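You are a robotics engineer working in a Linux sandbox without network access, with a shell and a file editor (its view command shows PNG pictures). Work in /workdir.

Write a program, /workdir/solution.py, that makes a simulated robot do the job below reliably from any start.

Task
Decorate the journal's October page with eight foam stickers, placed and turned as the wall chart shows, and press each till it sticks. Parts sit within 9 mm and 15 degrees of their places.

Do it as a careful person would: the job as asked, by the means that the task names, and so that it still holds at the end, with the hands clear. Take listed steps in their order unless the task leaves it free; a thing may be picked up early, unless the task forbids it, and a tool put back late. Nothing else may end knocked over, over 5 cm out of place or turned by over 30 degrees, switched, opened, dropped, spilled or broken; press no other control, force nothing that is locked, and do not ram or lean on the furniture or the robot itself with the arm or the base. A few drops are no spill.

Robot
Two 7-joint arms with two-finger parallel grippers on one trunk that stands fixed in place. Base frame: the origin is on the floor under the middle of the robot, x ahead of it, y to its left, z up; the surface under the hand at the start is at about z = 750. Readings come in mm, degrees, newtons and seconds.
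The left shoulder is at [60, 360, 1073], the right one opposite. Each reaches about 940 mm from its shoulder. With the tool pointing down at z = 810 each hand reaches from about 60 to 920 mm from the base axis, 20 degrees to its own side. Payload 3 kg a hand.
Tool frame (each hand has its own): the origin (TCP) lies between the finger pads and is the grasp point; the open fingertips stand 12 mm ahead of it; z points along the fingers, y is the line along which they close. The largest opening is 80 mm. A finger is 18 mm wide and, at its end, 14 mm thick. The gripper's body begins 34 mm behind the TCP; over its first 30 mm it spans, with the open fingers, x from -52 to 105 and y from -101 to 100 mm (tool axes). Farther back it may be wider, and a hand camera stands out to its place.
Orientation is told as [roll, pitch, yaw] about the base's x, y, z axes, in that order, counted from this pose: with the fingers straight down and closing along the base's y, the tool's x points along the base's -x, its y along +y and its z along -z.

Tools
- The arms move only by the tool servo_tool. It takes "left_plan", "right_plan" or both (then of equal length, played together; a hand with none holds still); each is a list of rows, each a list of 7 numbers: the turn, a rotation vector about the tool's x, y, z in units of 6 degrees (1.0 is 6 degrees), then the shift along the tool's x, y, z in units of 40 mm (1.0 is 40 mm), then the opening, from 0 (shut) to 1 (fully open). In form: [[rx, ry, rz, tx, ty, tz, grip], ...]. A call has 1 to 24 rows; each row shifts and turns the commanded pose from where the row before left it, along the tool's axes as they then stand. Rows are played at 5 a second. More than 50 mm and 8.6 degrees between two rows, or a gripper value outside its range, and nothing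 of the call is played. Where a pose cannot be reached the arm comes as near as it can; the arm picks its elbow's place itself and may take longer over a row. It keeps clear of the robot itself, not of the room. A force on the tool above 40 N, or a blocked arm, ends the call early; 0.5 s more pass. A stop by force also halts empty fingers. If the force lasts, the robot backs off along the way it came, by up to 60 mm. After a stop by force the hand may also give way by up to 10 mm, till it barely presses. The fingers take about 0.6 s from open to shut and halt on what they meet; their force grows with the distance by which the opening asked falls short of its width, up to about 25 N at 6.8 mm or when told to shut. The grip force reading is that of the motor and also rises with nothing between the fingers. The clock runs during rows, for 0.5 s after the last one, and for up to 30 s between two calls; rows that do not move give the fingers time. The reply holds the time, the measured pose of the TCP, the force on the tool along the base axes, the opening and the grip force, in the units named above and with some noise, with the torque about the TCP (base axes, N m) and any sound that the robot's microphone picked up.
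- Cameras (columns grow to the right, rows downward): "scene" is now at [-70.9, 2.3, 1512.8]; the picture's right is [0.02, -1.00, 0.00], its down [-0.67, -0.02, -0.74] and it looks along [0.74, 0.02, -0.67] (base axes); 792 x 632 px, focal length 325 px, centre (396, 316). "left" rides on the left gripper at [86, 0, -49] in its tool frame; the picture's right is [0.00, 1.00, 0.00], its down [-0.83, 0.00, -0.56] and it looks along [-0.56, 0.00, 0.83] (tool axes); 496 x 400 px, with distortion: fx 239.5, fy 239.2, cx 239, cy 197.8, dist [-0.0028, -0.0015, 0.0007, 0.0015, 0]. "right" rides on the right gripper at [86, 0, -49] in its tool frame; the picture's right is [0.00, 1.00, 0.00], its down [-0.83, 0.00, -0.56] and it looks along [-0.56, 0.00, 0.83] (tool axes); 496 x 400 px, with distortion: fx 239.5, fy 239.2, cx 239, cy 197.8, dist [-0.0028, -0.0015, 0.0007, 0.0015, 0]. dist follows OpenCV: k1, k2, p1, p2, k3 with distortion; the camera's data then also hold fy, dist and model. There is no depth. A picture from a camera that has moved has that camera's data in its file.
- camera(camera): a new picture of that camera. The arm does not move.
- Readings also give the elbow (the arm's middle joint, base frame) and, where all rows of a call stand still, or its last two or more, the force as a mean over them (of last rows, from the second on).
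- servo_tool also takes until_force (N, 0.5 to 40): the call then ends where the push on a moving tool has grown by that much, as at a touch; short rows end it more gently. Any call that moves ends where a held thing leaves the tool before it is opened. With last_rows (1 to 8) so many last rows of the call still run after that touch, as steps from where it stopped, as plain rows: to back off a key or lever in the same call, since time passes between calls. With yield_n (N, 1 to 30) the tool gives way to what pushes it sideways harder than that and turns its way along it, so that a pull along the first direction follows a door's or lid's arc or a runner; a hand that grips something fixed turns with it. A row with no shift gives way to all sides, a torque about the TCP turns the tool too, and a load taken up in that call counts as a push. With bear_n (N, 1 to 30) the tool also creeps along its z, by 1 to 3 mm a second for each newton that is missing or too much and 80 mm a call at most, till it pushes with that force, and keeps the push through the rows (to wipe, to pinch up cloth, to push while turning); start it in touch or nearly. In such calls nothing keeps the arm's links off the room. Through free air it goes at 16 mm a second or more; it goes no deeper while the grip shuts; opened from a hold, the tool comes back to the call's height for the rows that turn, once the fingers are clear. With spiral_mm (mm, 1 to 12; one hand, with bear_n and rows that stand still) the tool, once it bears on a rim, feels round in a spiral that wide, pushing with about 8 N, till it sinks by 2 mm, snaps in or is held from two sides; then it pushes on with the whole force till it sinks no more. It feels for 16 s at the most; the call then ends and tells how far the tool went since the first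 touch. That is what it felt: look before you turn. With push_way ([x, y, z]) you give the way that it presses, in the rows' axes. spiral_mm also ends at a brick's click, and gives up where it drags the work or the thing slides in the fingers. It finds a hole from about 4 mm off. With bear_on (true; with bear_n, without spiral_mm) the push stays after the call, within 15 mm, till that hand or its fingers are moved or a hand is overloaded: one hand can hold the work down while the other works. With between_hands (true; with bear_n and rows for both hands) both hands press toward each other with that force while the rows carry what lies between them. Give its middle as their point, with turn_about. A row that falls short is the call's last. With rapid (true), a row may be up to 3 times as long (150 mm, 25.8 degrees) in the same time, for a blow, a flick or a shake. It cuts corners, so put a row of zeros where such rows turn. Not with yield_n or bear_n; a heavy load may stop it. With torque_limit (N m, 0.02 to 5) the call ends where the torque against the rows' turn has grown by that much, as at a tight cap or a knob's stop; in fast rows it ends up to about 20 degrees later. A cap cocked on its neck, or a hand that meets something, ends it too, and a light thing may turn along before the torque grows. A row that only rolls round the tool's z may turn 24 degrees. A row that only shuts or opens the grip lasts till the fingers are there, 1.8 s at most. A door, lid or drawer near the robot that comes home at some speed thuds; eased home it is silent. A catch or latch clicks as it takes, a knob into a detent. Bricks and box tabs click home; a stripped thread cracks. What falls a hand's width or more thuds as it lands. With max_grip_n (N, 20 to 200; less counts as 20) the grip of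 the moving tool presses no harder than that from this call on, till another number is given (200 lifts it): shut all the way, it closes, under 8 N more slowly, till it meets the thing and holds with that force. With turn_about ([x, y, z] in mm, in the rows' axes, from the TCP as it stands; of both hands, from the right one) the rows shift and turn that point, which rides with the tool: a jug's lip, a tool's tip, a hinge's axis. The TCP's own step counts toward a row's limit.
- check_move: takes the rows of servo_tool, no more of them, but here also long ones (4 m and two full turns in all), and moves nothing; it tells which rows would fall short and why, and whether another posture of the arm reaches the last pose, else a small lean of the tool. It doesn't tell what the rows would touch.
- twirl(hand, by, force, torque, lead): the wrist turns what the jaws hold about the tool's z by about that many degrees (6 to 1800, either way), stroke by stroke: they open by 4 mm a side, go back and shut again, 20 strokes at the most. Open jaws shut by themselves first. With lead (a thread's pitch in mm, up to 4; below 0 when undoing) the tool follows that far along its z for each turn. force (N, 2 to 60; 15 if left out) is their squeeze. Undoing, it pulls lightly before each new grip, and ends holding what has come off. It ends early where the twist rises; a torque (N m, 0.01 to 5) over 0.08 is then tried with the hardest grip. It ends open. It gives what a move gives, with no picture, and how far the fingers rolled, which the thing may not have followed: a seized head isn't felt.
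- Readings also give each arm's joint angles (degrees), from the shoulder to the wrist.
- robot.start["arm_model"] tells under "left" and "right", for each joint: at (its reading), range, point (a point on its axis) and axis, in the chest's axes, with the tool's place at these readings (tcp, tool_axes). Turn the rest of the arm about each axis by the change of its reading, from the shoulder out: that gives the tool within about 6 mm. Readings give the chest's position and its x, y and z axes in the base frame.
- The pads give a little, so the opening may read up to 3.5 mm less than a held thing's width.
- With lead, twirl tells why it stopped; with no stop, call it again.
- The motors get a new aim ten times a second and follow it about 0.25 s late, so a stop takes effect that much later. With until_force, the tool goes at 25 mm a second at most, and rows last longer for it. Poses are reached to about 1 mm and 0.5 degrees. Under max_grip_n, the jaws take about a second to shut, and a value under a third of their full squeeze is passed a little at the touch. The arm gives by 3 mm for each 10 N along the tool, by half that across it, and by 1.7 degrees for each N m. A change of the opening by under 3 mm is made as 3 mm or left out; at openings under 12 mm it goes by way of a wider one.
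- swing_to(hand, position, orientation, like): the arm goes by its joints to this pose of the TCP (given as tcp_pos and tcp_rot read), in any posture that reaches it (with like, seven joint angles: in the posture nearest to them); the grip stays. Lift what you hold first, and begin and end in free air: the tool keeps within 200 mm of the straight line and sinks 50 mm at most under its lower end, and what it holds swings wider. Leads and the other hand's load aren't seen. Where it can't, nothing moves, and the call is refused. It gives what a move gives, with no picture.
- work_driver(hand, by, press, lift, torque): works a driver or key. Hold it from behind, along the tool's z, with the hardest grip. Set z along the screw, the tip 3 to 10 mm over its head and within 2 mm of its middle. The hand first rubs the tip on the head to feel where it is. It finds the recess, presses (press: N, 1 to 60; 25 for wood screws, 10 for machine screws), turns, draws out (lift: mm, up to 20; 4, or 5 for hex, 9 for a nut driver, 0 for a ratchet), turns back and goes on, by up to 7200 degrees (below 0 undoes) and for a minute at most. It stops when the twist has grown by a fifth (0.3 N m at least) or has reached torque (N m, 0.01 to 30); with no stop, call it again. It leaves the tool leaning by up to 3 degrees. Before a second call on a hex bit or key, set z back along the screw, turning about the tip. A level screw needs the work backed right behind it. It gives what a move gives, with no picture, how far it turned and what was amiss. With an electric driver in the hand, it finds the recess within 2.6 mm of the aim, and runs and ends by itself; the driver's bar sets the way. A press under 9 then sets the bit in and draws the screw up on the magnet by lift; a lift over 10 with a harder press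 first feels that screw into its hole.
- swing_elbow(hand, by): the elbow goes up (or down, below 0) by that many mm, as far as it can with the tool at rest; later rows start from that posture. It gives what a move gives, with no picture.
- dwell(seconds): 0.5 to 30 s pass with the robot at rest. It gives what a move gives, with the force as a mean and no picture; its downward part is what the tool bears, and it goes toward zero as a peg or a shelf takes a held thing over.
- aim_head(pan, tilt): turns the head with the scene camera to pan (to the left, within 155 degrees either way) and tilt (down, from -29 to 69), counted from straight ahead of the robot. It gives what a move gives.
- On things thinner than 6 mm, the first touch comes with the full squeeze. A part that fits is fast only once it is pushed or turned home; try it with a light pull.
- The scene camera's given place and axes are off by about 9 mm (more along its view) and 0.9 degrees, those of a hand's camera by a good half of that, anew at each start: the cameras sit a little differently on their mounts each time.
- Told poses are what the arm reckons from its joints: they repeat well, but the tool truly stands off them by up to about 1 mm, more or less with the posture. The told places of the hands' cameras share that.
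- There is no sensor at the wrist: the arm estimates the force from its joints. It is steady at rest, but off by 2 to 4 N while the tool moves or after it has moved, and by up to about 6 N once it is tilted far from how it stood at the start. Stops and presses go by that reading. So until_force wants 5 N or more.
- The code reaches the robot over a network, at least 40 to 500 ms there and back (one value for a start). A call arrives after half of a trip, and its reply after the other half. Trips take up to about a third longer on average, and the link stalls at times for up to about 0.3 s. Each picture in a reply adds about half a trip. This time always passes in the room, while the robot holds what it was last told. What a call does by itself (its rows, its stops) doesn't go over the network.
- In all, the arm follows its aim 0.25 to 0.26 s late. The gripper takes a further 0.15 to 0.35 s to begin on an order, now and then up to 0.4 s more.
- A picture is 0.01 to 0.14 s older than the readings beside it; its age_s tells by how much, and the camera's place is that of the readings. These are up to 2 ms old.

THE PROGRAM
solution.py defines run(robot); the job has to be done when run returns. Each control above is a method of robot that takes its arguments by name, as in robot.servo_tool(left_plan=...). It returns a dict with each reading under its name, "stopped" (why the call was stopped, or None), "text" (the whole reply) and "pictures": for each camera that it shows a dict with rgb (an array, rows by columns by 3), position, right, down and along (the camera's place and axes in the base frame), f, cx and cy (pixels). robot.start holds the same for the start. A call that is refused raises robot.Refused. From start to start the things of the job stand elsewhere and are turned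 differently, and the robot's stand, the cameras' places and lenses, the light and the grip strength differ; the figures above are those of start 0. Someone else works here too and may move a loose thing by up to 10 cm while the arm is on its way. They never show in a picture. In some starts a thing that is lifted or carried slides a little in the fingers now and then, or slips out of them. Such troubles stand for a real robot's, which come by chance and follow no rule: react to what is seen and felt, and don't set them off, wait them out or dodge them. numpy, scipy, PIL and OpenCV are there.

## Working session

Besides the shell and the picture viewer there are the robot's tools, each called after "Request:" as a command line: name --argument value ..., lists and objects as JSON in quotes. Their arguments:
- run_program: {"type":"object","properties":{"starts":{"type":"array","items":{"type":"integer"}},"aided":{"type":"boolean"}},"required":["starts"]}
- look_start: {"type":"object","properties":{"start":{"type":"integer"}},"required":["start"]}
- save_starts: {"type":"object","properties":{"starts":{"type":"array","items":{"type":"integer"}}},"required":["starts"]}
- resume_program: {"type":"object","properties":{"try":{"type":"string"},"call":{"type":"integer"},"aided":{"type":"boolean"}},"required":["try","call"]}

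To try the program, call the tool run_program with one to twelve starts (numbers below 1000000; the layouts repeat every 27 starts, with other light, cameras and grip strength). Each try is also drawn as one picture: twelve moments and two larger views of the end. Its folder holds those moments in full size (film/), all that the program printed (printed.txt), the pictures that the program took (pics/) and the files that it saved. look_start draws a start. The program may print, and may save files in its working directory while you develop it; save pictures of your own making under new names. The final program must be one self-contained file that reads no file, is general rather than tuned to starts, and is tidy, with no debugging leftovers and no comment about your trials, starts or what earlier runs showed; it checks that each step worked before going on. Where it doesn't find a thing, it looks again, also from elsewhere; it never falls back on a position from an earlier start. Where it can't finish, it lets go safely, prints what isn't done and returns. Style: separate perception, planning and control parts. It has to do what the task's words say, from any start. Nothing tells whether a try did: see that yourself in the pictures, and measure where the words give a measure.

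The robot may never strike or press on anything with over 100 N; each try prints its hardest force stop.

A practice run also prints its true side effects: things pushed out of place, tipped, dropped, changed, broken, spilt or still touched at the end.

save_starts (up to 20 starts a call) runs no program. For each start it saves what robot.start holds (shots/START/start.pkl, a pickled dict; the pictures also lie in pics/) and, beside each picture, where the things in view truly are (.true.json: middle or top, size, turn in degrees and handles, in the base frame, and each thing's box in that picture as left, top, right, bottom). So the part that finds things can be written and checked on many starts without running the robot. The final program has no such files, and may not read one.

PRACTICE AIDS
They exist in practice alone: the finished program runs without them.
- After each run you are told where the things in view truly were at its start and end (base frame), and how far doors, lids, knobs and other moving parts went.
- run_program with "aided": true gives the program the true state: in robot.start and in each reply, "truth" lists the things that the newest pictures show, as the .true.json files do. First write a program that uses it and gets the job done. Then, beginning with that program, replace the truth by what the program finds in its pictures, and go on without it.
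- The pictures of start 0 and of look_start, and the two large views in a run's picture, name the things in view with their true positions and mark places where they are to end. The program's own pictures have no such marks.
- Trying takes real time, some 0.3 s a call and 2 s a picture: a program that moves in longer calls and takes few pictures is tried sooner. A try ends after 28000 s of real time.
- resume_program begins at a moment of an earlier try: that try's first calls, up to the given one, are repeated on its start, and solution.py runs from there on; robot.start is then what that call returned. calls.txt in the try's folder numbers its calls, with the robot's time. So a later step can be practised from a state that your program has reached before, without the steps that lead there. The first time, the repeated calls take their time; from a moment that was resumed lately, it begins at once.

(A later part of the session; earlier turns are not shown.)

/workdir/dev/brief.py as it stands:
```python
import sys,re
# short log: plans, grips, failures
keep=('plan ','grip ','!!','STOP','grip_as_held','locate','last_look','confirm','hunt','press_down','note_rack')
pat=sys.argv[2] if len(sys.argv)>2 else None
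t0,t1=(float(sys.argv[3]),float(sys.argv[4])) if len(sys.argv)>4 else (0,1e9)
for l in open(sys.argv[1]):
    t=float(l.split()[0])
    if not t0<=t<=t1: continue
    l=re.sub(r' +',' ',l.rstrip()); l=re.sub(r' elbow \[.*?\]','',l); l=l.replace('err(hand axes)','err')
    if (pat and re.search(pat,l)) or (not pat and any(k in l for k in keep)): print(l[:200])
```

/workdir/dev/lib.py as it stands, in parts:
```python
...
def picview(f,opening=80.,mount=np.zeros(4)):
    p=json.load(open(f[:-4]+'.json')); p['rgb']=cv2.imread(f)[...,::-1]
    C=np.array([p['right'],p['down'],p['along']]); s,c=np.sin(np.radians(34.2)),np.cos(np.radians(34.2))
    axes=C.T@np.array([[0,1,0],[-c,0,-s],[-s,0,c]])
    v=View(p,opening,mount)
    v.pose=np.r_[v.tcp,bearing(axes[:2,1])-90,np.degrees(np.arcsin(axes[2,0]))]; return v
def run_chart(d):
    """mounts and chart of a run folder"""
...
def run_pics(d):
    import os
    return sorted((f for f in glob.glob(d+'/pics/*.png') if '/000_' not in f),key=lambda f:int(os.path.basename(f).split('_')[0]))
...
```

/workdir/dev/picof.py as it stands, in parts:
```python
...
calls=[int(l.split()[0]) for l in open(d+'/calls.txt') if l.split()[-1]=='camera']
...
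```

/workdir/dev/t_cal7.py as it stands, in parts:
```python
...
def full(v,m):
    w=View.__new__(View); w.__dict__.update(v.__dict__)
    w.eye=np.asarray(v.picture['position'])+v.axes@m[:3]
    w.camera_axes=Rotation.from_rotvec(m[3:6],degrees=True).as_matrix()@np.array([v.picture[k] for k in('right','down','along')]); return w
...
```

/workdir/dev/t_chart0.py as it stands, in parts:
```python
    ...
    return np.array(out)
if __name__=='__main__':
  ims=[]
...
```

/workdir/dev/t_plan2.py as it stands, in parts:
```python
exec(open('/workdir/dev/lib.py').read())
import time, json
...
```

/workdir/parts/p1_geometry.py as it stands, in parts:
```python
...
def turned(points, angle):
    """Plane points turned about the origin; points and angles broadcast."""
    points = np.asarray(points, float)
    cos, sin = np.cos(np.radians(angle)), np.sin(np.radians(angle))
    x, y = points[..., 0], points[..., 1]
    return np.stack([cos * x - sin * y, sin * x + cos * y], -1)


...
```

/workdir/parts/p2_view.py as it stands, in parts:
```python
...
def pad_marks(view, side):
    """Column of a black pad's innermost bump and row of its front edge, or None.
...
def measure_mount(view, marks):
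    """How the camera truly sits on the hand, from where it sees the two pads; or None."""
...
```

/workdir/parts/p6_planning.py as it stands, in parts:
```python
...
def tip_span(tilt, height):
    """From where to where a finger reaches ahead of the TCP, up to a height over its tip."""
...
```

```bash
cd /workdir && python3 dev/brief.py runs/024_start1012/log.txt '.' 285 425 | cut -c1-220; echo; python3 dev/brief.py runs/024_start1015/log.txt '.' 310 350| cut -c1-220; echo;  python3 dev/brief.py runs/024_start1009/log.txt '.' 180 220| cut -c1-220; ls runs/024_start1012; sed -n 145,153p runs/024_start1012/calls.txt | cut -c1-400
```

```text
 289.9 c135 note_rack View (742.6 -84.2 778.0 3.2) -> None (742.7 -83.9 778.0 3.2) rails [-54.8 5.3 73.9]
 289.9 c135 locate ice lolly -> (745.4 -36.7 782.0 22.6) off [227.43 22.77] TRUE (745.5 -37.8 782.0 23.0) tilt 0 err [-0.6 -1. ] -0
 289.9 c135 transfer ice lolly 25.00
 289.9 c135 plan [[0.72 right <x1.0 y-0.6 yaw60 t0 d5.0 o35.3 w32.3 c-0.4>] (541.2 210.3 761.0 -30.1)]
 289.9 c135 pick right ice lolly <x1.0 y-0.6 yaw60 t0 d5.0 o35.3 w32.3 c-0.4>
 307.0 c141 last_look right ice lolly [7.00 12.00] -> (745.2 -36.2 782.0 23.5) TRUE (745.5 -37.8 782.0 23.0) tilt 0 err [1.5 0.6] 1
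 312.5 c143 feel_down [746.3 -36.4 785.1 83.5 0. ] 11.00 -> False right pose [746.2 -37.1 785.7 83.4 0.1] F [1.2 1. 1.2] open 44.8 asked 44.3 sq 0.0
 314.4 c144 STOP stopped in row 3 (right hand): the held thing left the tool; the comma right pose [746. -37.1 785.6 83.9 0.2] F [1.4 1.8 0.8] open 22.2 asked 26.3 sq 19.6
 316.6 c145 grip 32.28 6.00 -> True right pose [746.1 -37.1 785.7 83.9 0.2] F [1.7 2.4 0.3] open 27.4 asked 26.3 sq 4.8
 316.6 c145 lay right ice lolly <x1.0 y-0.6 yaw60 t0 d5.0 o35.3 w32.3 c-0.4> (-64.0 -20.0 4.0 -30.0)
 323.0 c147 STOP stopped in row 18 (right hand): the held thing left the tool; the comm right pose [531.2 158. 881.2 29.5 -5. ] F [0.9 1. 1.1] open 25.9 asked 26.3 sq 0.0
 323.0 c147 !! lay Failure the right arm was stopped: stopped in row 18 (right hand): the held thing left the tool; the commanded pose is now the measured one
 323.0 c147 !! transfer Failure the right arm was stopped: stopped in row 18 (right hand): the held thing left the tool; the commanded pose is now the measured one
 323.0 c147 let_go
 332.0 c152 note_page View -> True right (605.6 231.2 757.0 0.7) [([605.0, 230.0, 753.0], -90.0)]
 332.0 c152 hunt ice lolly
 421.3 c191 !! hunt Impasse it wasn't found
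 421.3 c191 !! locate Impasse it wasn't found
 421.3 c191 let_go
 423.6 c192 bring_to_goal macaron 25.00

 310.3 c152 note_page View -> True left (606.9 279.1 757.0 0.1) []
 310.3 c152 locate donut -> (688.5 272.8 761.0 -5.3) off [1.00 5.44] TRUE (688.4 273.2 761.0 -5.0) tilt 0 err [ 0.4 -0. ] -0
 310.3 c152 bring_to_goal ice lolly 25.00
 315.5 c154 note_rack View (747.8 -33.1 778.0 -2.3) -> None (747.6 -32.7 778.0 -2.3) rails [-54.5 5.4 73.6]
 315.5 c154 locate ice lolly -> (754.6 13.8 782.0 17.3) off [228.67 17.23] TRUE (754.3 14.2 782.0 17.0) tilt 0 err [0. 0.5] 0
 315.5 c154 transfer ice lolly 25.00
 315.5 c154 plan [[0.20 left <x1.1 y-0.6 yaw240 t0 d5.0 o35.3 w32.3 c-0.3>] (542.9 259.0 761.0 0.1)]
 315.5 c154 pick left ice lolly <x1.1 y-0.6 yaw240 t0 d5.0 o35.3 w32.3 c-0.3>
 322.2 c157 last_look left ice lolly [7.00 12.00] -> (754.5 13.4 782.0 17.0) TRUE (754.3 14.2 782.0 17.0) tilt 0 err [0.7 0.4] -0
 326.9 c159 feel_down [ 755.7 13.1 785.2 -103. 0. ] 11.00 -> False left pose [ 755.6 13.2 785. -103.2 0.1] F [1.4 0.5 1.4] open 43.9 asked 44.3 sq 0.0
 330.0 c160 grip 32.27 6.00 -> True left pose [ 755.7 13.3 785.1 -103.2 0.1] F [1.4 0.5 1.5] open 27.5 asked 26.3 sq 5.1
 330.0 c160 lay left ice lolly <x1.1 y-0.6 yaw240 t0 d5.0 o35.3 w32.3 c-0.3> (-64.0 -20.0 4.0 0.0)
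 337.0 c162 STOP stopped in row 22 (left hand): the held thing left the tool; the comma left pose [ 476.7 148.1 880.4 -119.7 -0.3] F [ 0. 0.9 -0.5] open 26.2 asked 26.3 sq 0.1
 337.0 c162 !! lay Failure the left arm was stopped: stopped in row 22 (left hand): the held thing left the tool; the commanded pose is now the measured one
 337.0 c162 !! transfer Failure the left arm was stopped: stopped in row 22 (left hand): the held thing left the tool; the commanded pose is now the measured one
 337.0 c162 let_go
 345.2 c167 note_rack View (747.6 -32.7 778.0 -2.3) -> None (747.6 -32.7 778.0 -2.3) rails [-54.5 5.4 73.6]
 345.2 c167 hunt ice lolly

 183.4 c93 note_rack View (754.4 23.5 778.0 -5.5) -> None (755.0 23.1 778.0 -5.8) rails [-54. 5.5 72.6]
 183.4 c93 locate donut -> (705.5 78.8 782.0 -6.0) off [245.31 5.85] TRUE (705.5 78.3 782.0 -6.0) tilt 0 err [-0.5 0. ] 0
 183.4 c93 transfer donut 25.00
 183.4 c93 plan [[2.27 left <x2.4 y-1.8 yaw324 t8 d0.0 o29.9 w29.9 c0.8>] (541.4 310.1 761.0 -0.1)]
 183.4 c93 pick left donut <x2.4 y-1.8 yaw324 t8 d0.0 o29.9 w29.9 c0.8>
 190.6 c96 last_look left donut [7.00 12.00] -> (707.0 78.4 782.0 -7.6) TRUE (705.5 78.3 782.0 -6.0) tilt 0 err [1. 1.] -2
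 195.4 c98 feel_down [709.1 76.4 793.3 -43.6 8. ] 11.00 -> False left pose [709.4 76.4 794.5 -43.7 8.1] F [-2.4 -0.5 1.3] open 38.5 asked 38.9 sq 0.0
 197.8 c99 grip 29.92 4.50 -> True left pose [709.5 76.5 793.5 -43.7 8.1] F [-2.2 -0.4 1.2] open 26.5 asked 25.4 sq 2.6
 197.8 c99 lay left donut <x2.4 y-1.8 yaw324 t8 d0.0 o29.9 w29.9 c0.8> (-64.0 -20.0 4.0 0.0)
 208.3 c103 STOP stopped in row 8 (left hand): the held thing left the tool; the comman left pose [562.1 311.2 849.6 -36.2 7.8] F [-1.2 -0.7 -0.9] open 25.5 asked 25.4 sq 0.0
 208.3 c103 !! lay Failure the left arm was stopped: stopped in row 8 (left hand): the held thing left the tool; the commanded pose is now the measured one
 208.3 c103 !! transfer Failure the left arm was stopped: stopped in row 8 (left hand): the held thing left the tool; the commanded pose is now the measured one
 208.3 c103 let_go
 216.5 c108 note_page View -> True left (605.8 329.3 757.0 -0.1) []
 216.5 c108 hunt donut
bias.txt
calls.txt
film
film.png
fin.txt
log.txt
pics
printed.txt
solution.py
145 316.6 s servo_tool
146 318.8 s servo_tool
147 323.0 s servo_tool
148 325.4 s servo_tool
149 326.8 s servo_tool
150 329.8 s servo_tool
151 332.0 s servo_tool
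152 332.2 s camera
153 334.9 s servo_tool
```

```bash
cd /workdir && grep -E 'cupcak' /tmp/g.txt | cut -c1-150; cat dev/picof.py dev/mont.py dev/crop.py dev/lib.py
```

```text
/02t1001 495.6 cupcak r <x0.3 y0.1 yaw108 t0 d5.0 o33.1 w30.1 c-1.2> 782.0 -22.1 [ 0.2 -1.4] 25.0/7.6 | x-0.4 y0.5 yaw107 | ok
/02t1002 666.5 cupcak r <x0.4 y0.1 yaw108 t0 d5.0 o33.1 w30.1 c-1.2> 782.0 -19.6 [-0.4 -0. ] 24.4/7.3 | x-0.2 y1.2 yaw106 | ok
/02t1004 487.6 cupcak r <x0.3 y0.1 yaw108 t0 d5.0 o33.6 w30.6 c-1.1> 782.0 -19.8 [-1.2 -0. ] 25.3/4.1 | x0.8 y-2.0 yaw109 | ok
/02t1005 551.6 cupcak r <x0.4 y0.1 yaw108 t0 d5.0 o33.3 w30.3 c-1.2> 782.0 -12.7 [-1.1 0.9] 25.4/6.7 | x0.4 y0.4 yaw109 | ok
/02t1006 560.5 cupcak r <x0.1 y0.0 yaw108 t0 d5.0 o33.6 w30.6 c-1.2> 782.0 -17.9 [-1.9 0.5] 25.6/4.3 | x-0.1 y-0.4 yaw108 | ok
/02t1008 415.6 cupcak r <x0.5 y0.2 yaw108 t0 d5.0 o33.4 w30.4 c-1.2> 782.0 -0.7 [-4.2 0.5] 24.9/5.9 | x1.0 y-0.4 yaw107 | ok
/02t1010 579.3 cupcak r <x0.2 y0.1 yaw108 t0 d5.0 o33.6 w30.6 c-1.1> 782.0 -30.8 [-0.3 -0.6] 21.8/18.1 |  | pick:the fingers didn't get hold 
/02t1010 624.9 cupcak r <x0.3 y-0.3 yaw108 t8 d5.0 o33.5 w30.6 c-1.0> 782.0 -31.2 [-0.3 -0.9] 22.1/17.9 |  | pick:the fingers didn't get hold 
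/02t1010 668.2 cupcak r <x1.0 y-2.4 yaw108 t-8 d5.0 o33.6 w30.6 c-0.9> 782.0 -31.0 [-0.3 -1. ] 25.6/6.0 | x0.4 y-1.6 yaw108 | ok
/02t1012 587.9 cupcak r <x0.4 y0.1 yaw108 t0 d5.0 o33.6 w30.6 c-1.1> 782.0 -16.6 [ 1.1 -0.4] 25.2/4.4 | x-0.5 y-0.0 yaw105 | ok
/02t1014 577.1 cupcak r <x0.4 y0.1 yaw108 t0 d5.0 o33.3 w30.3 c-1.2> 782.0 -14.0 [ 0.9 -1. ] 25.3/6.0 | x-0.8 y0.6 yaw106 | ok
/02t1016 528.2 cupcak r <x0.3 y0.1 yaw108 t0 d5.0 o33.1 w30.1 c-1.2> 782.0 -20.9 [-1.1 -0.7] 25.5/6.3 | x-1.9 y8.1 yaw105 | ok
/02t1007 441.0 cupcak l <x0.3 y0.1 yaw288 t0 d5.0 o33.6 w30.6 c-1.1> 782.0 -21.4 [ 2.5 -0. ] 26.6/3.5 | x0.9 y-1.3 yaw-72 | ok
/02t1009 920.6 cupcak l <x0.3 y0.1 yaw288 t0 d5.0 o33.5 w30.4 c-1.2> 782.0 -27.5 [0.9 0.2] 26.0/3.7 | x0.5 y-0.9 yaw-73 | ok
/02t1011 487.4 cupcak l <x0.3 y0.1 yaw288 t0 d5.0 o33.0 w30.0 c-1.2> 782.0 -23.3 [ 1.3 -0.1] 25.2/6.6 | x0.2 y1.1 yaw-72 | ok
/02t1013 536.2 cupcak l <x0.3 y0.1 yaw288 t0 d5.0 o33.7 w30.8 c-1.2> 782.0 -18.1 [1.2 0. ] 26.0/4.7 | x0.6 y-1.0 yaw-73 | ok
/02t1015 557.4 cupcak l <x0.3 y0.1 yaw288 t0 d5.0 o33.2 w30.2 c-1.2> 782.0 -22.4 [0.2 0.4] 25.2/5.5 | x-1.0 y3.3 yaw-72 | ok
/02t1012 761.7 cupcak l <x-3.7 y4.8 yaw318 t0 d0.0 o37.3 w32.7 c1.5>    |  | pick:it wasn't where it had been 
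/02t1008 586.4 cupcak r <x1.5 y0.2 yaw12 t0 d0.0 o25.2 w25.1 c0.6> 761.0 84.1 [-4.6 0.2] 20.4/5.0 | x1.7 y0.2 yaw10 | ok
/02t1012 1036.1 cupcak r <x2.9 y0.6 yaw12 t8 d0.0 o25.6 w25.4 c0.8> 754.0 170.7 [ 2.1 -1.5] 21.5/3.5 | x3.3 y1.1 yaw11 | ok
/02t1005 616.2 cupcak r <x-0.7 y-7.9 yaw66 t-8 d0.0 o34.0 w33.8 c3.0> 761.0 -0.2 [-1.3 0.4] 29.6/4.8 | x-1.6 y-9.5 yaw66 | ok
/02t1007 481.4 cupcak l <x-0.3 y-6.4 yaw66 t0 d0.0 o33.9 w33.9 c2.7> 761.0 0.9 [0.2 0.1] 30.7/3.1 | x0.1 y-5.3 yaw65 | ok
/02t1008 477.1 cupcak r <x-0.8 y-7.8 yaw66 t-8 d0.0 o34.0 w33.9 c3.1> 761.0 -0.7 [-4.3 -0.7] 28.1/0.1 |  | pick:the fingers didn't get hold 
/02t1008 516.4 cupcak r <x-0.2 y-6.5 yaw66 t0 d0.0 o34.0 w34.0 c2.9> 761.0 28.8 [-4.3 -0.2] 25.3/0.2 |  | pick:the fingers didn't get hold 
/02t1008 550.5 cupcak r <x-0.8 y-7.8 yaw66 t-8 d0.0 o34.0 w33.9 c3.1> 761.0 64.8 [-4.2 0.9] 25.9/0.0 |  | pick:the fingers didn't get hold 
/02t1008 772.1 cupcak l <x1.1 y-3.6 yaw66 t20 d0.0 o34.0 w34.0 c4.4> 761.0 -1.7 [ 2.3 -0.7] 29.0/2.9 |  | lay:it slipped out of the finger
/02t1012 642.1 cupcak r <x-0.8 y-7.8 yaw66 t-8 d0.0 o34.0 w33.9 c3.0> 761.0 1.0 [1.2 0.7] 25.2/0.7 |  | pick:the fingers didn't get hold 
/02t1013 582.3 cupcak l <x-0.0 y-6.6 yaw66 t0 d0.0 o34.4 w34.4 c2.4> 761.0 -0.3 [1.1 0.4] 30.8/2.8 | x-0.7 y-6.6 yaw67 | ok
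/02t1001 537.7 cupcak r <x0.3 y-6.4 yaw72 t0 d0.0 o34.2 w33.9 c1.6> 761.0 -0.2 [-0.6 -1.3] 29.6/4.9 | x-0.0 y-6.2 yaw72 | ok
/02t1002 712.7 cupcak r <x0.3 y-6.4 yaw72 t0 d0.0 o34.1 w33.9 c1.7> 761.0 -0.7 [-0.6 0.8] 30.0/3.2 | x-0.0 y-7.2 yaw72 | ok
/02t1004 530.1 cupcak r <x0.4 y-6.5 yaw72 t0 d0.0 o34.5 w34.4 c1.6> 761.0 0.9 [-1. -0.4] 28.6/2.2 | x1.5 y-3.0 yaw100 | ok
/02t1006 609.6 cupcak r <x0.1 y-7.9 yaw72 t-8 d0.0 o34.7 w34.7 c2.3> 761.0 0.5 [-1.6 0.4] 27.2/1.9 | x-0.7 y4.9 yaw105 | ok
/02t1009 1048.7 cupcak l <x-0.0 y-7.8 yaw72 t-8 d0.0 o34.6 w34.3 c1.7> 761.0 -10.0 [ 1.5 -1.1]  |  | pick:a finger came down on someth
/02t1010 714.3 cupcak l <x0.7 y-4.6 yaw72 t14 d0.0 o34.2 w34.2 c2.3> 761.0 0.7 [-0.2 0.8] 31.0/2.7 | x0.8 y-3.9 yaw73 | ok
/02t1011 535.9 cupcak l <x0.3 y-6.4 yaw72 t0 d0.0 o34.2 w33.9 c1.6> 761.0 0.2 [-0.8 -1. ] 29.9/4.2 | x-0.4 y-6.4 yaw72 | ok
/02t1012 1088.4 cupcak l <x1.3 y-3.4 yaw72 t20 d0.0 o34.1 w34.1 c2.6> 761.0 134.7 [-0.3 0.3] 30.3/2.4 | x1.4 y-3.3 yaw72 | ok
/02t1014 638.1 cupcak l <x0.8 y-4.6 yaw72 t14 d0.0 o34.4 w34.4 c2.2> 761.0 -1.8 [-0.2 -0.4] 29.8/3.8 | x1.0 y-4.7 yaw72 | ok
/02t1015 599.1 cupcak l <x0.9 y-4.6 yaw72 t14 d0.0 o34.0 w34.1 c2.2> 761.0 0.7 [ 0.2 -0.8] 29.2/4.1 | x0.9 y-5.1 yaw72 | ok
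/02t1016 575.9 cupcak r <x0.9 y-4.6 yaw72 t14 d0.0 o33.9 w34.1 c2.2> 761.0 -2.3 [-0.1 -0.8] 29.7/6.1 | x0.8 y-5.2 yaw74 | ok
/02t1012 681.8 cupcak l <x-0.2 y-6.5 yaw246 t0 d0.0 o34.0 w33.9 c2.8> 761.0 46.2 [0.4 1.1] 25.2/0.1 |  | pick:the fingers didn't get hold 
/02t1012 725.2 cupcak l <x-0.8 y-7.8 yaw246 t8 d0.0 o34.0 w33.9 c2.9> 761.0 116.0 [1.7 0.5] 25.2/0.0 |  | pick:the fingers didn't get hold 
/02t1009 981.4 cupcak l <x0.4 y-6.4 yaw252 t0 d0.0 o34.6 w34.4 c1.5> 761.0 -1.0 [0.3 0.7]  |  | pick:a finger came down on someth
/02t1009 1019.0 cupcak l <x-0.0 y-7.8 yaw252 t8 d0.0 o34.6 w34.3 c1.6> 761.0 1.7 [0.6 1.2]  |  | pick:the left arm was stopped: st
/02t1009 1086.0 cupcak l <x0.4 y-6.4 yaw252 t0 d0.0 o34.6 w34.4 c1.5> 761.0 -10.3 [0.1 0.8]  |  | pick:a finger came down on someth
import sys,glob,os
# picof.py rundir call...  -> picture files of these camera calls
d=sys.argv[1]
calls=[int(l.split()[0]) for l in open(d+'/calls.txt') if l.split()[-1]=='camera']
pics=sorted((f for f in glob.glob(d+'/pics/*.png') if '/000_' not in f),key=lambda f:int(os.path.basename(f).split('_')[0]))
print(' '.join(pics[calls.index(int(c))] for c in sys.argv[2:]))
import sys, pickle, cv2, numpy as np
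def load(p):
    if p.endswith('.pkl'): return cv2.cvtColor(pickle.load(open(p,'rb'))['rgb'], cv2.COLOR_RGB2BGR)
    return cv2.imread(p)
out, cols, sc = sys.argv[1], int(sys.argv[2]), float(sys.argv[3])
ims=[]
for p in sys.argv[4:]:
    im=load(p)
    if im.shape[:2]==(400,496): im=im[::-1,::-1]
    im=cv2.resize(im,None,fx=sc,fy=sc,interpolation=cv2.INTER_CUBIC if sc>=1 else cv2.INTER_AREA)
    cv2.putText(im,p.split('/')[-1],(4,14),0,0.45,(0,255,255),1)
    ims.append(im)
H=max(i.shape[0] for i in ims); W=max(i.shape[1] for i in ims)
rows=(len(ims)+cols-1)//cols
g=np.zeros((rows*H,cols*W,3),np.uint8)
for k,i in enumerate(ims): g[k//cols*H:k//cols*H+i.shape[0],k%cols*W:k%cols*W+i.shape[1]]=i
cv2.imwrite(out,g)
import sys, pickle, cv2, numpy as np
out, cols = sys.argv[1], int(sys.argv[2])
ims=[]
for p in sys.argv[3:]:
    im=cv2.cvtColor(pickle.load(open(p,'rb'))['rgb'], cv2.COLOR_RGB2BGR)[::-1,::-1][20:170,160:350]
    im=np.clip(cv2.resize(im,None,fx=2.6,fy=2.6,interpolation=cv2.INTER_CUBIC)*1.3,0,255).astype(np.uint8)
    cv2.putText(im,p.split('/')[-1][:-4],(4,14),0,0.5,(0,255,255),1); ims.append(im)
while len(ims)%cols: ims.append(ims[0]*0)
cv2.imwrite(out,np.vstack([np.hstack(ims[i:i+cols]) for i in range(0,len(ims),cols)]))
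import glob, pickle, sys
exec(''.join(open(f).read() for f in sorted(glob.glob('/workdir/parts/p*.py'))))
STARTS=(0,2,3,6,8,9,10,14,19,21,24,28)
NAMES=['ice cream','donut','ice lolly','macaron','strawberry','cupcake','cheesecake','chocolate cake']
def oldview(f,hand,mount=np.zeros(4)):
    p=pickle.load(open(f,'rb')); L=p['last']
    R=Rotation.from_euler('xyz',L[hand+'_tcp_rot'],degrees=True).as_matrix()@np.diag([-1.,1,-1])
    v=View(p,L[hand+'_grip_width'],mount); v.truth={t['name']:t for t in p['truth'] or []}
    return v
def chart_of(s):
    for t in (s,s+4,0):
        if t not in STARTS: continue
        v=oldview(f'/workdir/runs/010_start{t}/chartC.pkl','left'); c=find_chart_frame(v)
        if c is not None: return v,c,read_chart(v,c)
np.set_printoptions(linewidth=200,suppress=True,precision=2)
def newview(f,mount=np.zeros(4)):
    p,tcp,axes,op,truth,pose=pickle.load(open(f,'rb'))
    v=View(p,op,mount); v.truth={t['name']:t for t in truth or []}; v.pose=pose; return v
import json
def picview(f,opening=80.,mount=np.zeros(4)):
    p=json.load(open(f[:-4]+'.json')); p['rgb']=cv2.imread(f)[...,::-1]
    C=np.array([p['right'],p['down'],p['along']]); s,c=np.sin(np.radians(34.2)),np.cos(np.radians(34.2))
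    axes=C.T@np.array([[0,1,0],[-c,0,-s],[-s,0,c]])
    v=View(p,opening,mount)
    v.pose=np.r_[v.tcp,bearing(axes[:2,1])-90,np.degrees(np.arcsin(axes[2,0]))]; return v
def run_chart(d):
    """mounts and chart of a run folder"""
    M={}; chart=None
    for h in HANDS:
        for f in [f for f in sorted(glob.glob(f'{d}/pics/*_{h}.png')) if '/000_' not in f][:8]:
            v=picview(f)
            if v.pose[4]>-40: break
            if h not in M:
                mk={s:pad_marks(v,s) for s in (-1,1)}; m=measure_mount(v,mk) if all(mk.values()) else None
                if m is not None: M[h]=m
            if h=='left' and v.tcp[0]>800 and chart is None:
                c=find_chart_frame(v); chart=read_chart(v,c) if c is not None else None
        M.setdefault(h,np.zeros(4))
    return M,chart
def run_pics(d):
    import os
    return sorted((f for f in glob.glob(d+'/pics/*.png') if '/000_' not in f),key=lambda f:int(os.path.basename(f).split('_')[0]))
def run_mounts(d):
    import re
    return {m.group(1):np.array(m.group(2).split(),float) for m in (re.search(r'calibrate (\w+) -> None \[([^\]]*)\]',l) for l in open(d+'/log.txt')) if m}
def run_points(d):
    M=run_mounts(d); P=[]
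    for h in HANDS:
        V=[v for v in (picview(f,80,M[h]) for f in run_pics(d)[:30] if f.endswith(h+'.png')) if abs(v.pose[4]-10)<1.5 and v.pose[2]>1000 and abs(v.pose[3])<2][:5]
        P.append(stereo_points(V))
    return np.concatenate(P)
```

```bash
cd /workdir && ls runs/024_start1012/film; a=$(python3 dev/picof.py runs/024_start1012 152); b=$(python3 dev/picof.py runs/024_start1015 167); c=$(python3 dev/picof.py runs/024_start1009 108); echo $a $b $c; python3 - <<'EOF'
import subprocess,glob
for s,t0,t1 in ((1012,152,190),(1015,167,210),(1009,108,150),(1008,384,412)):
    d='/workdir/runs/024_start%d'%s
    print(s,[l.split()[0] for l in open(d+'/calls.txt') if l.split()[-1]=='camera' and t0<=int(l.split()[0])<=t1])
EOF
```

```text
00_0s.png
01_48s.png
02_98s.png
03_162s.png
04_235s.png
05_370s.png
06_517s.png
07_754s.png
08_885s.png
09_1095s.png
10_1286s.png
11_1549s.png
runs/024_start1012/pics/186_right.png runs/024_start1015/pics/202_left.png runs/024_start1009/pics/134_left.png
1012 ['152', '154', '156', '158', '160', '162', '164', '168', '171', '174', '177', '180', '184', '187', '189']
1015 ['167', '169', '171', '173', '175', '177', '180', '183', '185', '187', '190', '193', '196', '198', '200', '205', '207', '209']
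1009 ['108', '110', '112', '114', '116', '118', '120', '122', '124', '129', '132', '135', '138', '140', '143', '145', '148']
1008 ['384', '386', '389', '391', '394', '396', '398', '400', '402', '407', '409', '411']
```

```bash
cd /workdir && python3 dev/mont.py view/a.png 3 1 $(python3 dev/picof.py runs/024_start1012 152 154) $(python3 dev/picof.py runs/024_start1015 169 171) $(python3 dev/picof.py runs/024_start1009 108) $(python3 dev/picof.py runs/024_start1008 384)
```

```text
(no output)
```

View /workdir/view/a.png

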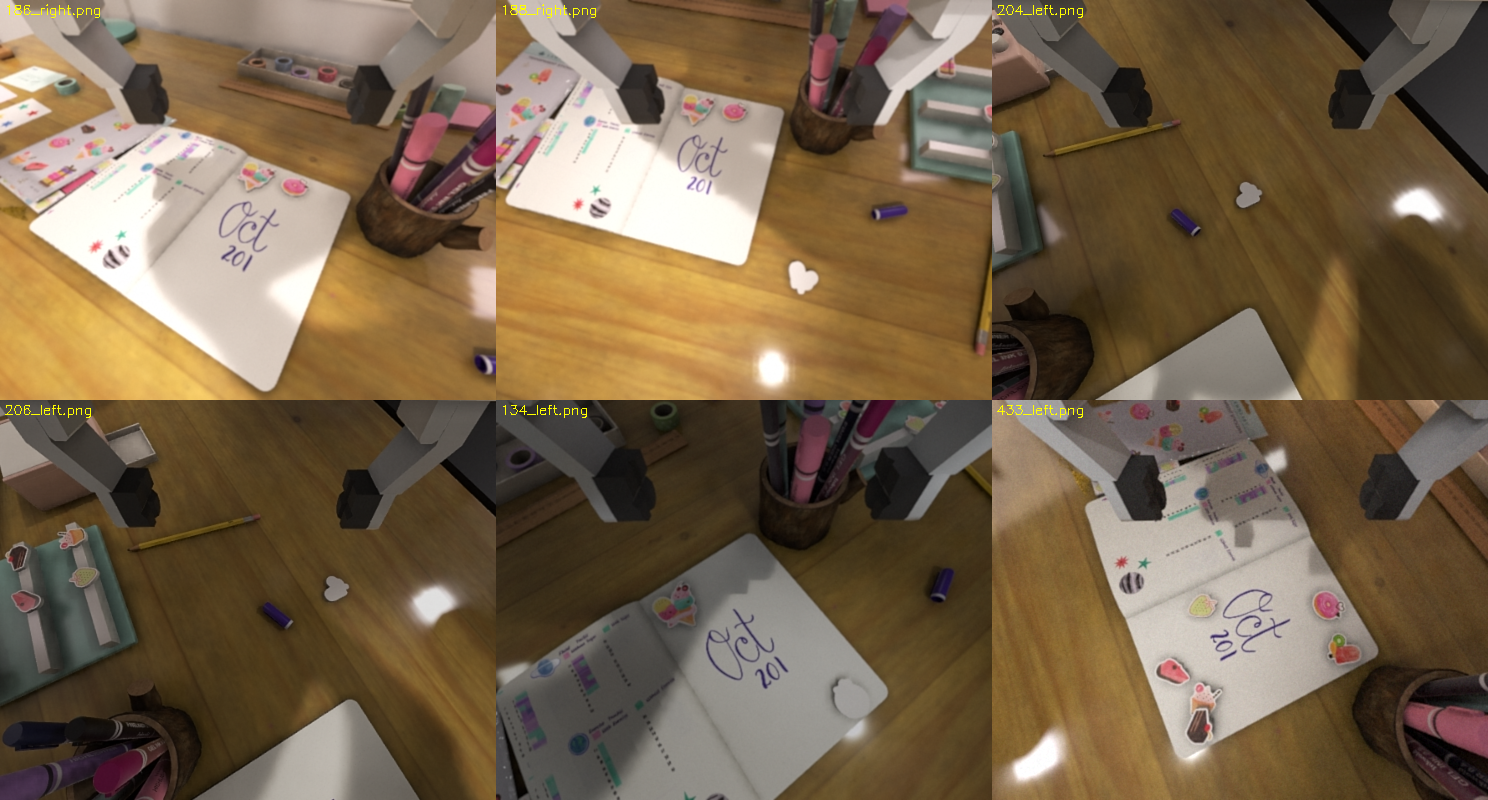

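```bash
cd /workdir && python3 dev/brief.py runs/024_start1008/log.txt 'last_look right|feel_down.*right|locate|calibrate' | cut -c1-170 | head -50; grep right runs/024_start1008/bias.txt | head -8
```

```text
 9.2 c4 calibrate left -> None [-1.2 6. 1.4 -0.2] bias [-1. -0.5 -1. ]
 36.4 c24 calibrate right -> None [-3.8 -9.1 -5.7 -0. ] bias [0.5 1.2 1.6]
 77.1 c41 locate ice cream -> (836.1 -57.8 782.0 8.5) off [362.43 8.42] TRUE (835.1 -53.1 782.0 9.0) tilt 0 err [-3.2 3.6] -1
 87.2 c45 last_look right ice cream [7.00 12.00] -> (833.6 -58.5 782.0 8.7) TRUE (835.1 -53.1 782.0 9.0) tilt 0 err [-5.6 -0.6] -0
 92.6 c47 feel_down [832.7 -64.7 790.9 68.7 -20. ] 11.00 -> False right pose [831.8 -64.2 790.6 68.8 -20.1] F [-2. 2.1 0.9] open 57.0 asked 57.2 sq 0.0
 121.8 c62 locate ice cream -> (853.3 -44.5 767.7 13.5 lean -14 40) off [358.24 13.50] TRUE (851.9 -41.0 769.0 13.0) tilt 43 err [-2.6 2.7] 1
 126.5 c65 locate donut -> (693.3 -48.1 782.0 18.5) off [270.44 18.51] TRUE (691.2 -44.0 782.0 19.0) tilt 0 err [-3.4 3. ] -0
 181.4 c89 locate donut -> (686.3 223.0 761.0 0.3) off [0.99 0.40] TRUE (686.2 223.2 761.0 1.0) tilt 0 err [0.2 0. ] -1
 186.8 c91 locate ice lolly -> (748.1 -26.4 782.0 38.9) off [218.00 38.95] TRUE (748.8 -26.9 782.0 39.0) tilt 0 err [ 0.3 -0.9] -0
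 202.5 c96 last_look right ice lolly [7.00 12.00] -> (748.9 -31.8 782.0 38.8) TRUE (748.8 -26.9 782.0 39.0) tilt 0 err [-4.8 0.7] -0
 207.4 c98 feel_down [750.3 -31.6 786. 98.8 0. ] 11.00 -> False right pose [750.8 -30.9 786. 98.8 -0.1] F [0.6 0.3 1. ] open 45.4 asked 44.4 sq 0.2
 229.6 c109 feel_down [543.4 207.2 769. 24.9 0. ] 4.00 4.50 -> True right pose [543.4 206.6 767.7 24.8 -0.2] F [-1. 0.9 0.8] open 27.5 asked 26.4 sq 4.3
 245.7 c116 locate ice lolly -> (545.8 206.9 761.0 -30.7) off [136.55 30.63] TRUE (543.1 211.5 761.0 -31.0) tilt 0 err [-4.1 3.4] 0
 293.9 c138 locate ice lolly -> (676.8 177.5 761.0 -3.2) off [1.65 3.10] TRUE (676.6 179.7 761.0 -3.0) tilt 0 err [ 2. -0.7] -0
 299.3 c140 locate macaron -> (810.9 -2.4 782.0 19.0) off [271.05 19.06] TRUE (811.7 -3.7 782.0 19.0) tilt 0 err [ 0.2 -1.5] -0
 315.9 c145 last_look right macaron [7.00 12.00] -> (810.3 -8.3 782.0 19.1) TRUE (811.7 -3.7 782.0 19.0) tilt 0 err [-4.8 0.5] 0
 321.2 c147 feel_down [810. -11.4 788.5 79.1 -20. ] 11.00 -> False right pose [809.7 -11.9 788.6 79. -20.1] F [-1.7 1.5 -0.7] open 55.0 asked 54.6 sq 0.0
 347.8 c160 locate macaron -> (834.2 9.1 763.8 85.1 lean -13 31) off [281.51 85.26] TRUE (832.0 11.5 763.0 81.0) tilt 33 err [-2. 2.5] 4
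 352.2 c163 locate strawberry -> (711.5 -100.7 782.0 19.9) off [404.61 19.98] TRUE (709.7 -98.3 782.0 19.0) tilt 0 err [-1.6 2.6] 1
 409.7 c188 locate strawberry -> (573.1 277.8 761.0 0.2) off [2.81 0.30] TRUE (573.7 277.8 761.0 0.0) tilt 0 err [ 0.1 -0.6] 0
 415.6 c191 locate cupcake -> (727.0 -148.3 782.0 -1.2) off [469.81 1.10] TRUE (727.0 -150.2 782.0 -1.0) tilt 0 err [-0.2 -1.9] -0
 431.9 c196 last_look right cupcake [7.00 12.00] -> (727.7 -154.3 782.0 -0.7) TRUE (727.0 -150.2 782.0 -1.0) tilt 0 err [-4.2 0.5] 0
 437.8 c199 feel_down [ 728.2 -154.2 783.7 107.3 0. ] 11.00 -> False right pose [ 727.9 -154.3 783.6 107.3 0.1] F [-0.4 0.5 0.1] open 41.6 asked 42.4 sq 0.0
 460.4 c210 feel_down [541.9 196.4 769. 106.8 0. ] 4.00 4.50 -> False right pose [542.2 196.3 767.7 106.7 0.1] F [ 0.6 -0.5 3.8] open 24.8 asked 24.4 sq 4.7
 477.1 c220 locate cupcake -> (542.4 197.7 761.0 -1.7) off [76.29 1.64] TRUE (540.0 200.8 761.0 0.0) tilt 0 err [-3.6 1.6] -2
 486.6 c224 last_look right cupcake [7.00 12.00] -> (538.7 196.6 761.0 -0.7) TRUE (540.0 200.8 761.0 0.0) tilt 0 err [-4.3 -0.7] -1
 491.1 c226 feel_down [537.8 188.8 770.1 65.3 -8. ] 4.00 4.50 -> False right pose [538.4 189.4 768.6 65.4 -8. ] F [-1.7 -1.8 5.1] open 41.9 asked 43.0 sq 0.0
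 516.4 c241 locate cupcake -> (545.7 205.2 761.0 28.1) off [69.76 28.07] TRUE (543.8 208.3 761.0 28.0) tilt 0 err [-3. 2.] 0
 523.7 c244 last_look right cupcake [7.00 12.00] -> (544.2 204.0 761.0 28.8) TRUE (543.8 208.3 761.0 28.0) tilt 0 err [-4.3 -0.2] 1
 528.2 c246 feel_down [547.2 198.3 769. 94.8 0. ] 4.00 4.50 -> True right pose [547.9 198.6 768.2 94.7 -0.2] F [ 0.4 -0.4 0.5] open 43.5 asked 43.0 sq 0.3
 550.5 c260 locate cupcake -> (543.5 219.2 761.0 64.5) off [55.65 64.58] TRUE (541.8 222.5 761.0 65.0) tilt 0 err [-2.9 2.2] -0
 558.4 c264 last_look right cupcake [7.00 12.00] -> (543.9 218.7 761.0 64.8) TRUE (541.8 222.5 761.0 65.0) tilt 0 err [-4.2 0.9] -0
 563.1 c266 feel_down [550.6 214.6 770.1 130.8 -8. ] 4.00 4.50 -> True right pose [550.9 215. 769. 130.8 -7.8] F [0.7 0.1 1.7] open 42.0 asked 43.0 sq 0.0
 586.4 c281 locate cupcake -> (542.0 224.8 761.0 83.7) off [49.79 83.72] TRUE (540.1 228.1 761.0 84.0) tilt 0 err [-2.9 2.5] -0
 594.2 c284 last_look right cupcake [7.00 12.00] -> (540.4 223.5 761.0 84.1) TRUE (540.1 228.1 761.0 84.0) tilt 0 err [-4.6 0.2] 0
 600.1 c287 feel_down [540.3 225. 769. 96.1 0. ] 4.00 4.50 -> True right pose [540. 224.6 768. 96.1 0.1] F [-0.9 -1.1 0.3] open 34.8 asked 34.2 sq 0.1
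 619.4 c297 feel_down [540.9 200.3 769. 10.1 0. ] 4.00 4.50 -> True right pose [541.5 200.6 767.4 10.4 0. ] F [ 1.1 -0.2 0.6] open 20.4 asked 20.6 sq 4.4
 636.9 c305 locate cupcake -> (543.8 202.4 761.0 -0.6) off [76.18 0.53] TRUE (543.0 202.8 761.0 0.0) tilt 0 err [ 0.8 -0.5] -1
 648.6 c310 locate cheesecake -> (766.6 -76.4 782.0 18.9) off [390.49 18.96] TRUE (767.3 -77.4 782.0 19.0) tilt 0 err [ 0.2 -1.3] -0
 665.3 c316 last_look right cheesecake [7.00 12.00] -> (768.7 -80.3 782.0 17.9) TRUE (767.3 -77.4 782.0 19.0) tilt 0 err [-2.6 1.9] -1
 670.0 c318 feel_down [765.3 -77.2 789.6 149.9 0. ] 11.00 -> False right pose [764.5 -76.8 789.2 150.3 -0.2] F [-0.3 0.3 1.1] open 31.4 asked 30.3 sq 0.1
 690.8 c328 feel_down [523.7 233.2 769. 132.8 0. ] 4.00 4.50 -> True right pose [523.4 233.9 767.8 132.7 -0.1] F [0.1 0.6 0. ] open 17.6 asked 16.8 sq 4.9
 703.2 c335 locate cheesecake -> (526.4 229.8 761.0 0.8) off [1.28 0.92] TRUE (524.5 233.5 761.0 1.0) tilt 0 err [-2.9 2.9] -0
 708.7 c338 locate chocolate cake -> (786.9 -135.5 782.0 39.5) off [405.39 39.62] TRUE (785.4 -132.1 782.0 39.0) tilt 0 err [-2.5 2.8] 1
 716.4 c341 last_look right chocolate cake [7.00 12.00] -> (786.0 -136.3 782.0 39.1) TRUE (785.4 -132.1 782.0 39.0) tilt 0 err [-4.1 1. ] 0
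 721.3 c343 feel_down [ 787. -139.5 785. 111.1 8. ] 11.00 -> False right pose [ 787.6 -139.2 784.7 111.3 8.1] F [-0.9 0.4 -0.3] open 37.0 asked 36.9 sq 0.0
 743.7 c353 feel_down [527.4 175.4 770.1 74.4 8. ] 4.00 4.50 -> True right pose [528.1 175.9 768.8 74.4 8. ] F [-0.1 -1.5 0.9] open 19.8 asked 18.8 sq 5.5
 757.6 c360 locate chocolate cake -> (530.5 177.6 761.0 3.5) off [2.79 3.52] TRUE (529.6 182.9 763.0 -1.0) tilt 10 err [-2.4 4.9] 4
 762.3 c362 locate ice cream -> (853.7 -44.3 767.1 13.4 lean -14 40) off [356.44 13.51] TRUE (851.9 -41.0 769.0 13.0) tilt 42 err [-2.6 2.7] 0
 765.8 c365 locate macaron -> (835.3 8.8 763.3 85.3 lean -13 31) off [279.13 85.40] TRUE (833.0 12.5 762.0 82.0) tilt 30 err [-3.2 3. ] 3
right [0.48, 1.24, 1.6] [679.0, -251.0, 1098.0, 0.0, -56.0]
right [1.58, 1.16, 1.1] [673.0, -121.0, 1063.0, 0.0, 10.0]
right [1.52, 0.76, 1.13] [674.0, -80.0, 1063.0, 0.0, 10.0]
right [1.58, 0.67, 1.07] [634.0, -119.0, 1063.0, -0.0, 10.0]
right [1.78, 1.07, 1.15] [674.0, -160.0, 1063.0, -0.0, 10.0]
right [1.95, 1.3, 1.13] [714.0, -120.0, 1063.0, 0.0, 10.0]
right [1.71, 0.97, 1.33] [756.0, -80.0, 947.0, -0.0, 5.0]
right [-0.35, 1.38, 0.82] [785.0, -27.0, 921.0, 150.0, 25.0]
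```

```bash
cd /workdir && cat > dev/t_cal8.py <<'EOF'
exec(open('/workdir/dev/lib.py').read())
ims=[]
for spec in sys.argv[1:]:
    run,s,h=spec.split(':'); h={'l':'left','r':'right'}[h]; d=f'/workdir/runs/{run}_start{s}'
    f=[f for f in run_pics(d) if f.endswith(h+'.png')][0]
    v=picview(f); mk={s:pad_marks(v,s) for s in (-1,1)}; print(spec,f,mk, measure_mount(v,mk) if all(mk.values()) else None)
    row=[]
    for side in (-1,1):
        if not mk[side]: row.append(np.zeros((400,400,3),np.uint8)); continue
        c,r=mk[side]; x0=int(c)-40+side*15; y0=int(r)-12
        im=cv2.resize(np.uint8(np.clip(255*(v.rgb[y0:y0+80,x0:x0+80,::-1]/255)**0.6,0,255)),None,fx=5,fy=5,interpolation=cv2.INTER_CUBIC)
        cv2.line(im,(int((c-x0+.5)*5),0),(int((c-x0+.5)*5),399),(0,0,255),1); cv2.line(im,(0,int((r-y0+.5)*5)),(399,int((r-y0+.5)*5)),(0,255,0),1)
        cv2.putText(im,spec,(4,14),0,0.5,(255,0,0),1); row.append(im)
    ims.append(np.hstack(row))
cv2.imwrite('/workdir/view/a.png',np.vstack([np.hstack(ims[i:i+2]) for i in range(0,len(ims),2)]))
EOF
python3 dev/t_cal8.py 024:1008:r 024:1007:r 024:1016:l 024:1012:r
```

```text
024:1008:r /workdir/runs/024_start1008/pics/029_right.png {-1: (np.float64(169.0857404169992), np.float64(259.7394759554988)), 1: (np.float64(353.842417676476), np.float64(259.8483887157784))} [-3.84 -9.13 -5.72 -0.01]
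024:1007:r /workdir/runs/024_start1007/pics/032_right.png {-1: (np.float64(142.34564834867447), np.float64(264.080147972733)), 1: (np.float64(332.8896861960497), np.float64(263.0796566994154))} [-5.03  0.86 -2.82 -0.29]
024:1016:l /workdir/runs/024_start1016/pics/006_left.png {-1: (np.float64(146.8063650578837), np.float64(277.803065099544)), 1: (np.float64(330.683594529766), np.float64(279.95051454934395))} [ 2.72 -0.2  -1.73  0.48]
024:1012:r /workdir/runs/024_start1012/pics/033_right.png {-1: (np.float64(148.18936921775048), np.float64(274.85100923082496)), 1: (np.float64(329.2439294687863), np.float64(275.1314987950135))} [ 2.72  0.2  -3.59  0.02]
```

View /workdir/view/a.png

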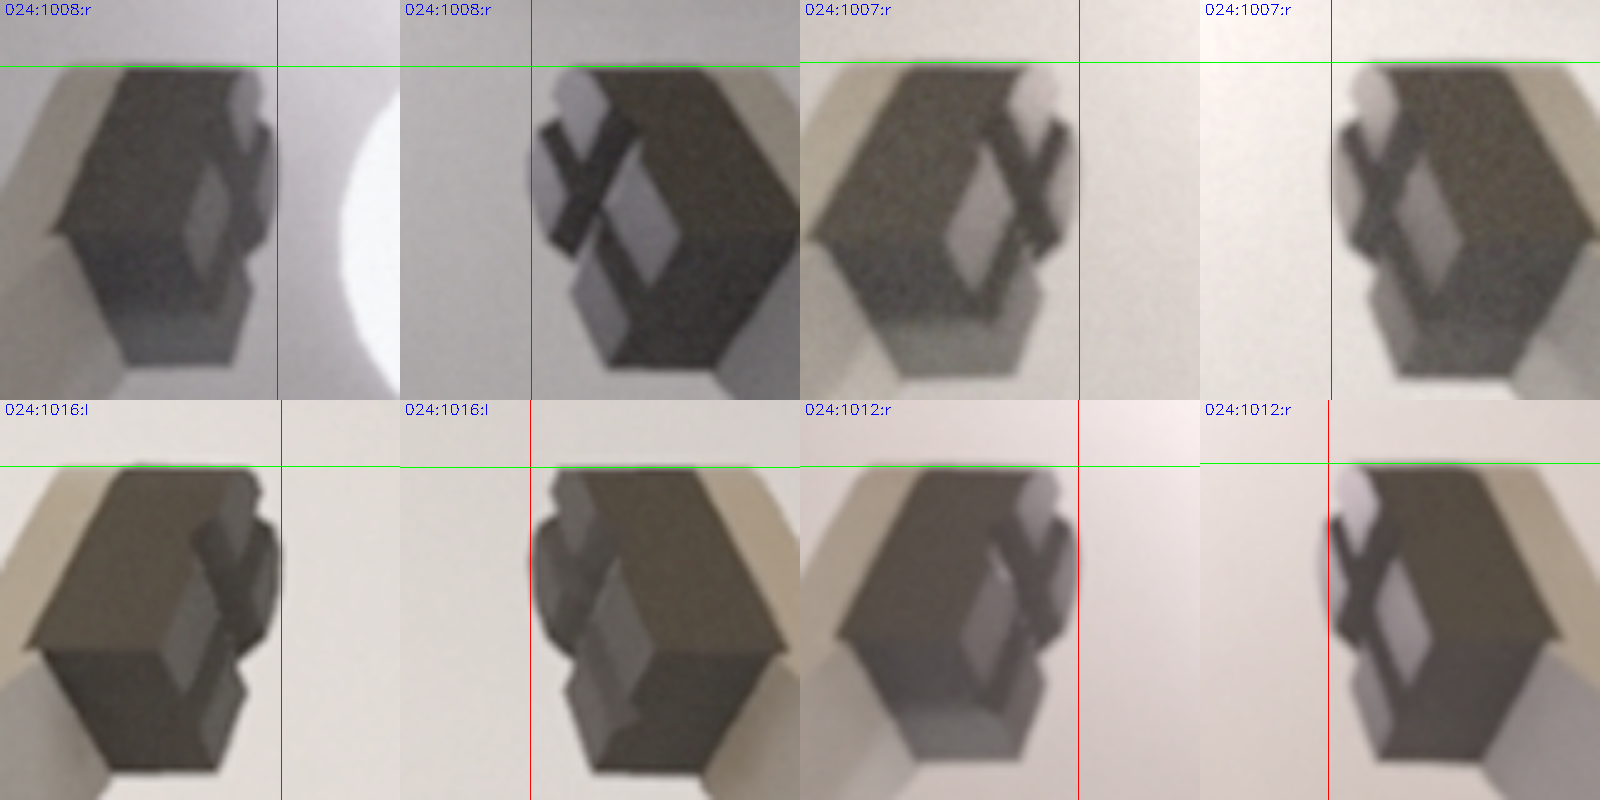

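```bash
cd /workdir && cat > dev/t_draw.py <<'EOF'
exec(open('/workdir/dev/lib.py').read())
M,chart=run_chart('/workdir/runs/024_start1011'); S,L=chart
pickle.dump([(s.outline,s.goal[:]) for s in S],open('/workdir/dev/outl.pkl','wb'))
K=6
def draw(s,g,txt):
    im=np.full((390,390,3),255,np.uint8)
    px=lambda p:np.int32(np.round(195-K*np.asarray(p)[...,::-1]))
    P=s.pattern; 
    for p,v in zip(P.points,P.values):
        cv2.circle(im,tuple(map(int,px(p))),2,(int(np.clip(220-250*v[1],0,255)),int(np.clip(220-200*v[0],0,255)),int(np.clip(220+100*v[0],0,255))),-1)
    cv2.polylines(im,[px(s.outline)],True,(0,0,0),1)
    if g:
        x,y,yaw,t,d,w=g; a,b=tip_span(t,d+2.5)
        for sg in (-1,1):
            r=np.array([[a,sg*w/2],[b,sg*w/2],[b,sg*(w/2+5)],[a,sg*(w/2+5)]])
            cv2.polylines(im,[px(np.array([x,y])+turned(r,yaw))],True,(0,0,255),2)
    cv2.putText(im,txt,(4,14),0,0.5,(0,0,0),1); return im
if __name__=='__main__':
  ims=[draw(S[0],(-0.1,-6.1,60,-14,2.5,48.2),'ice 60'),draw(S[0],(-1.1,3.2,150,25,2.5,44),'ice 150'),draw(S[0],(-3.6,-4.1,90,-8,5,45.9),'ice 90'),draw(S[1],(2.4,-1.8,324,8,0,29.9),'donut'),
  draw(S[2],(-2.6,2.7,294,-25,0,27.8),'lolly'),draw(S[3],(-1.3,-2.9,60,-20,2.5,42.5),'mac'),draw(S[4],None,'straw'),draw(S[5],(-0.2,-6.5,66,0,0,34),'cup 66'),draw(S[5],(0.3,0.1,108,0,5,30.6),'cup 108'),draw(S[5],(1.5,0.2,12,0,0,25.1),'cup 12'),draw(S[6],None,'cheese'),draw(S[7],None,'choc')]
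  cv2.imwrite('/workdir/view/a.png',np.vstack([np.hstack(ims[i:i+4]) for i in range(0,12,4)]))
  print([np.round(s.goal[:2],1) for s in S])
EOF
python3 dev/t_draw.py
```

```text
[array([74.9, 41.6]), array([80.7, -6.6]), array([ 71.9, -49.7]), array([  5.5, -49.1]), array([-30.4,  50.9]), array([-78.1,  46.9]), array([-80.5,   1.6]), array([-75.3, -47.2])]
```

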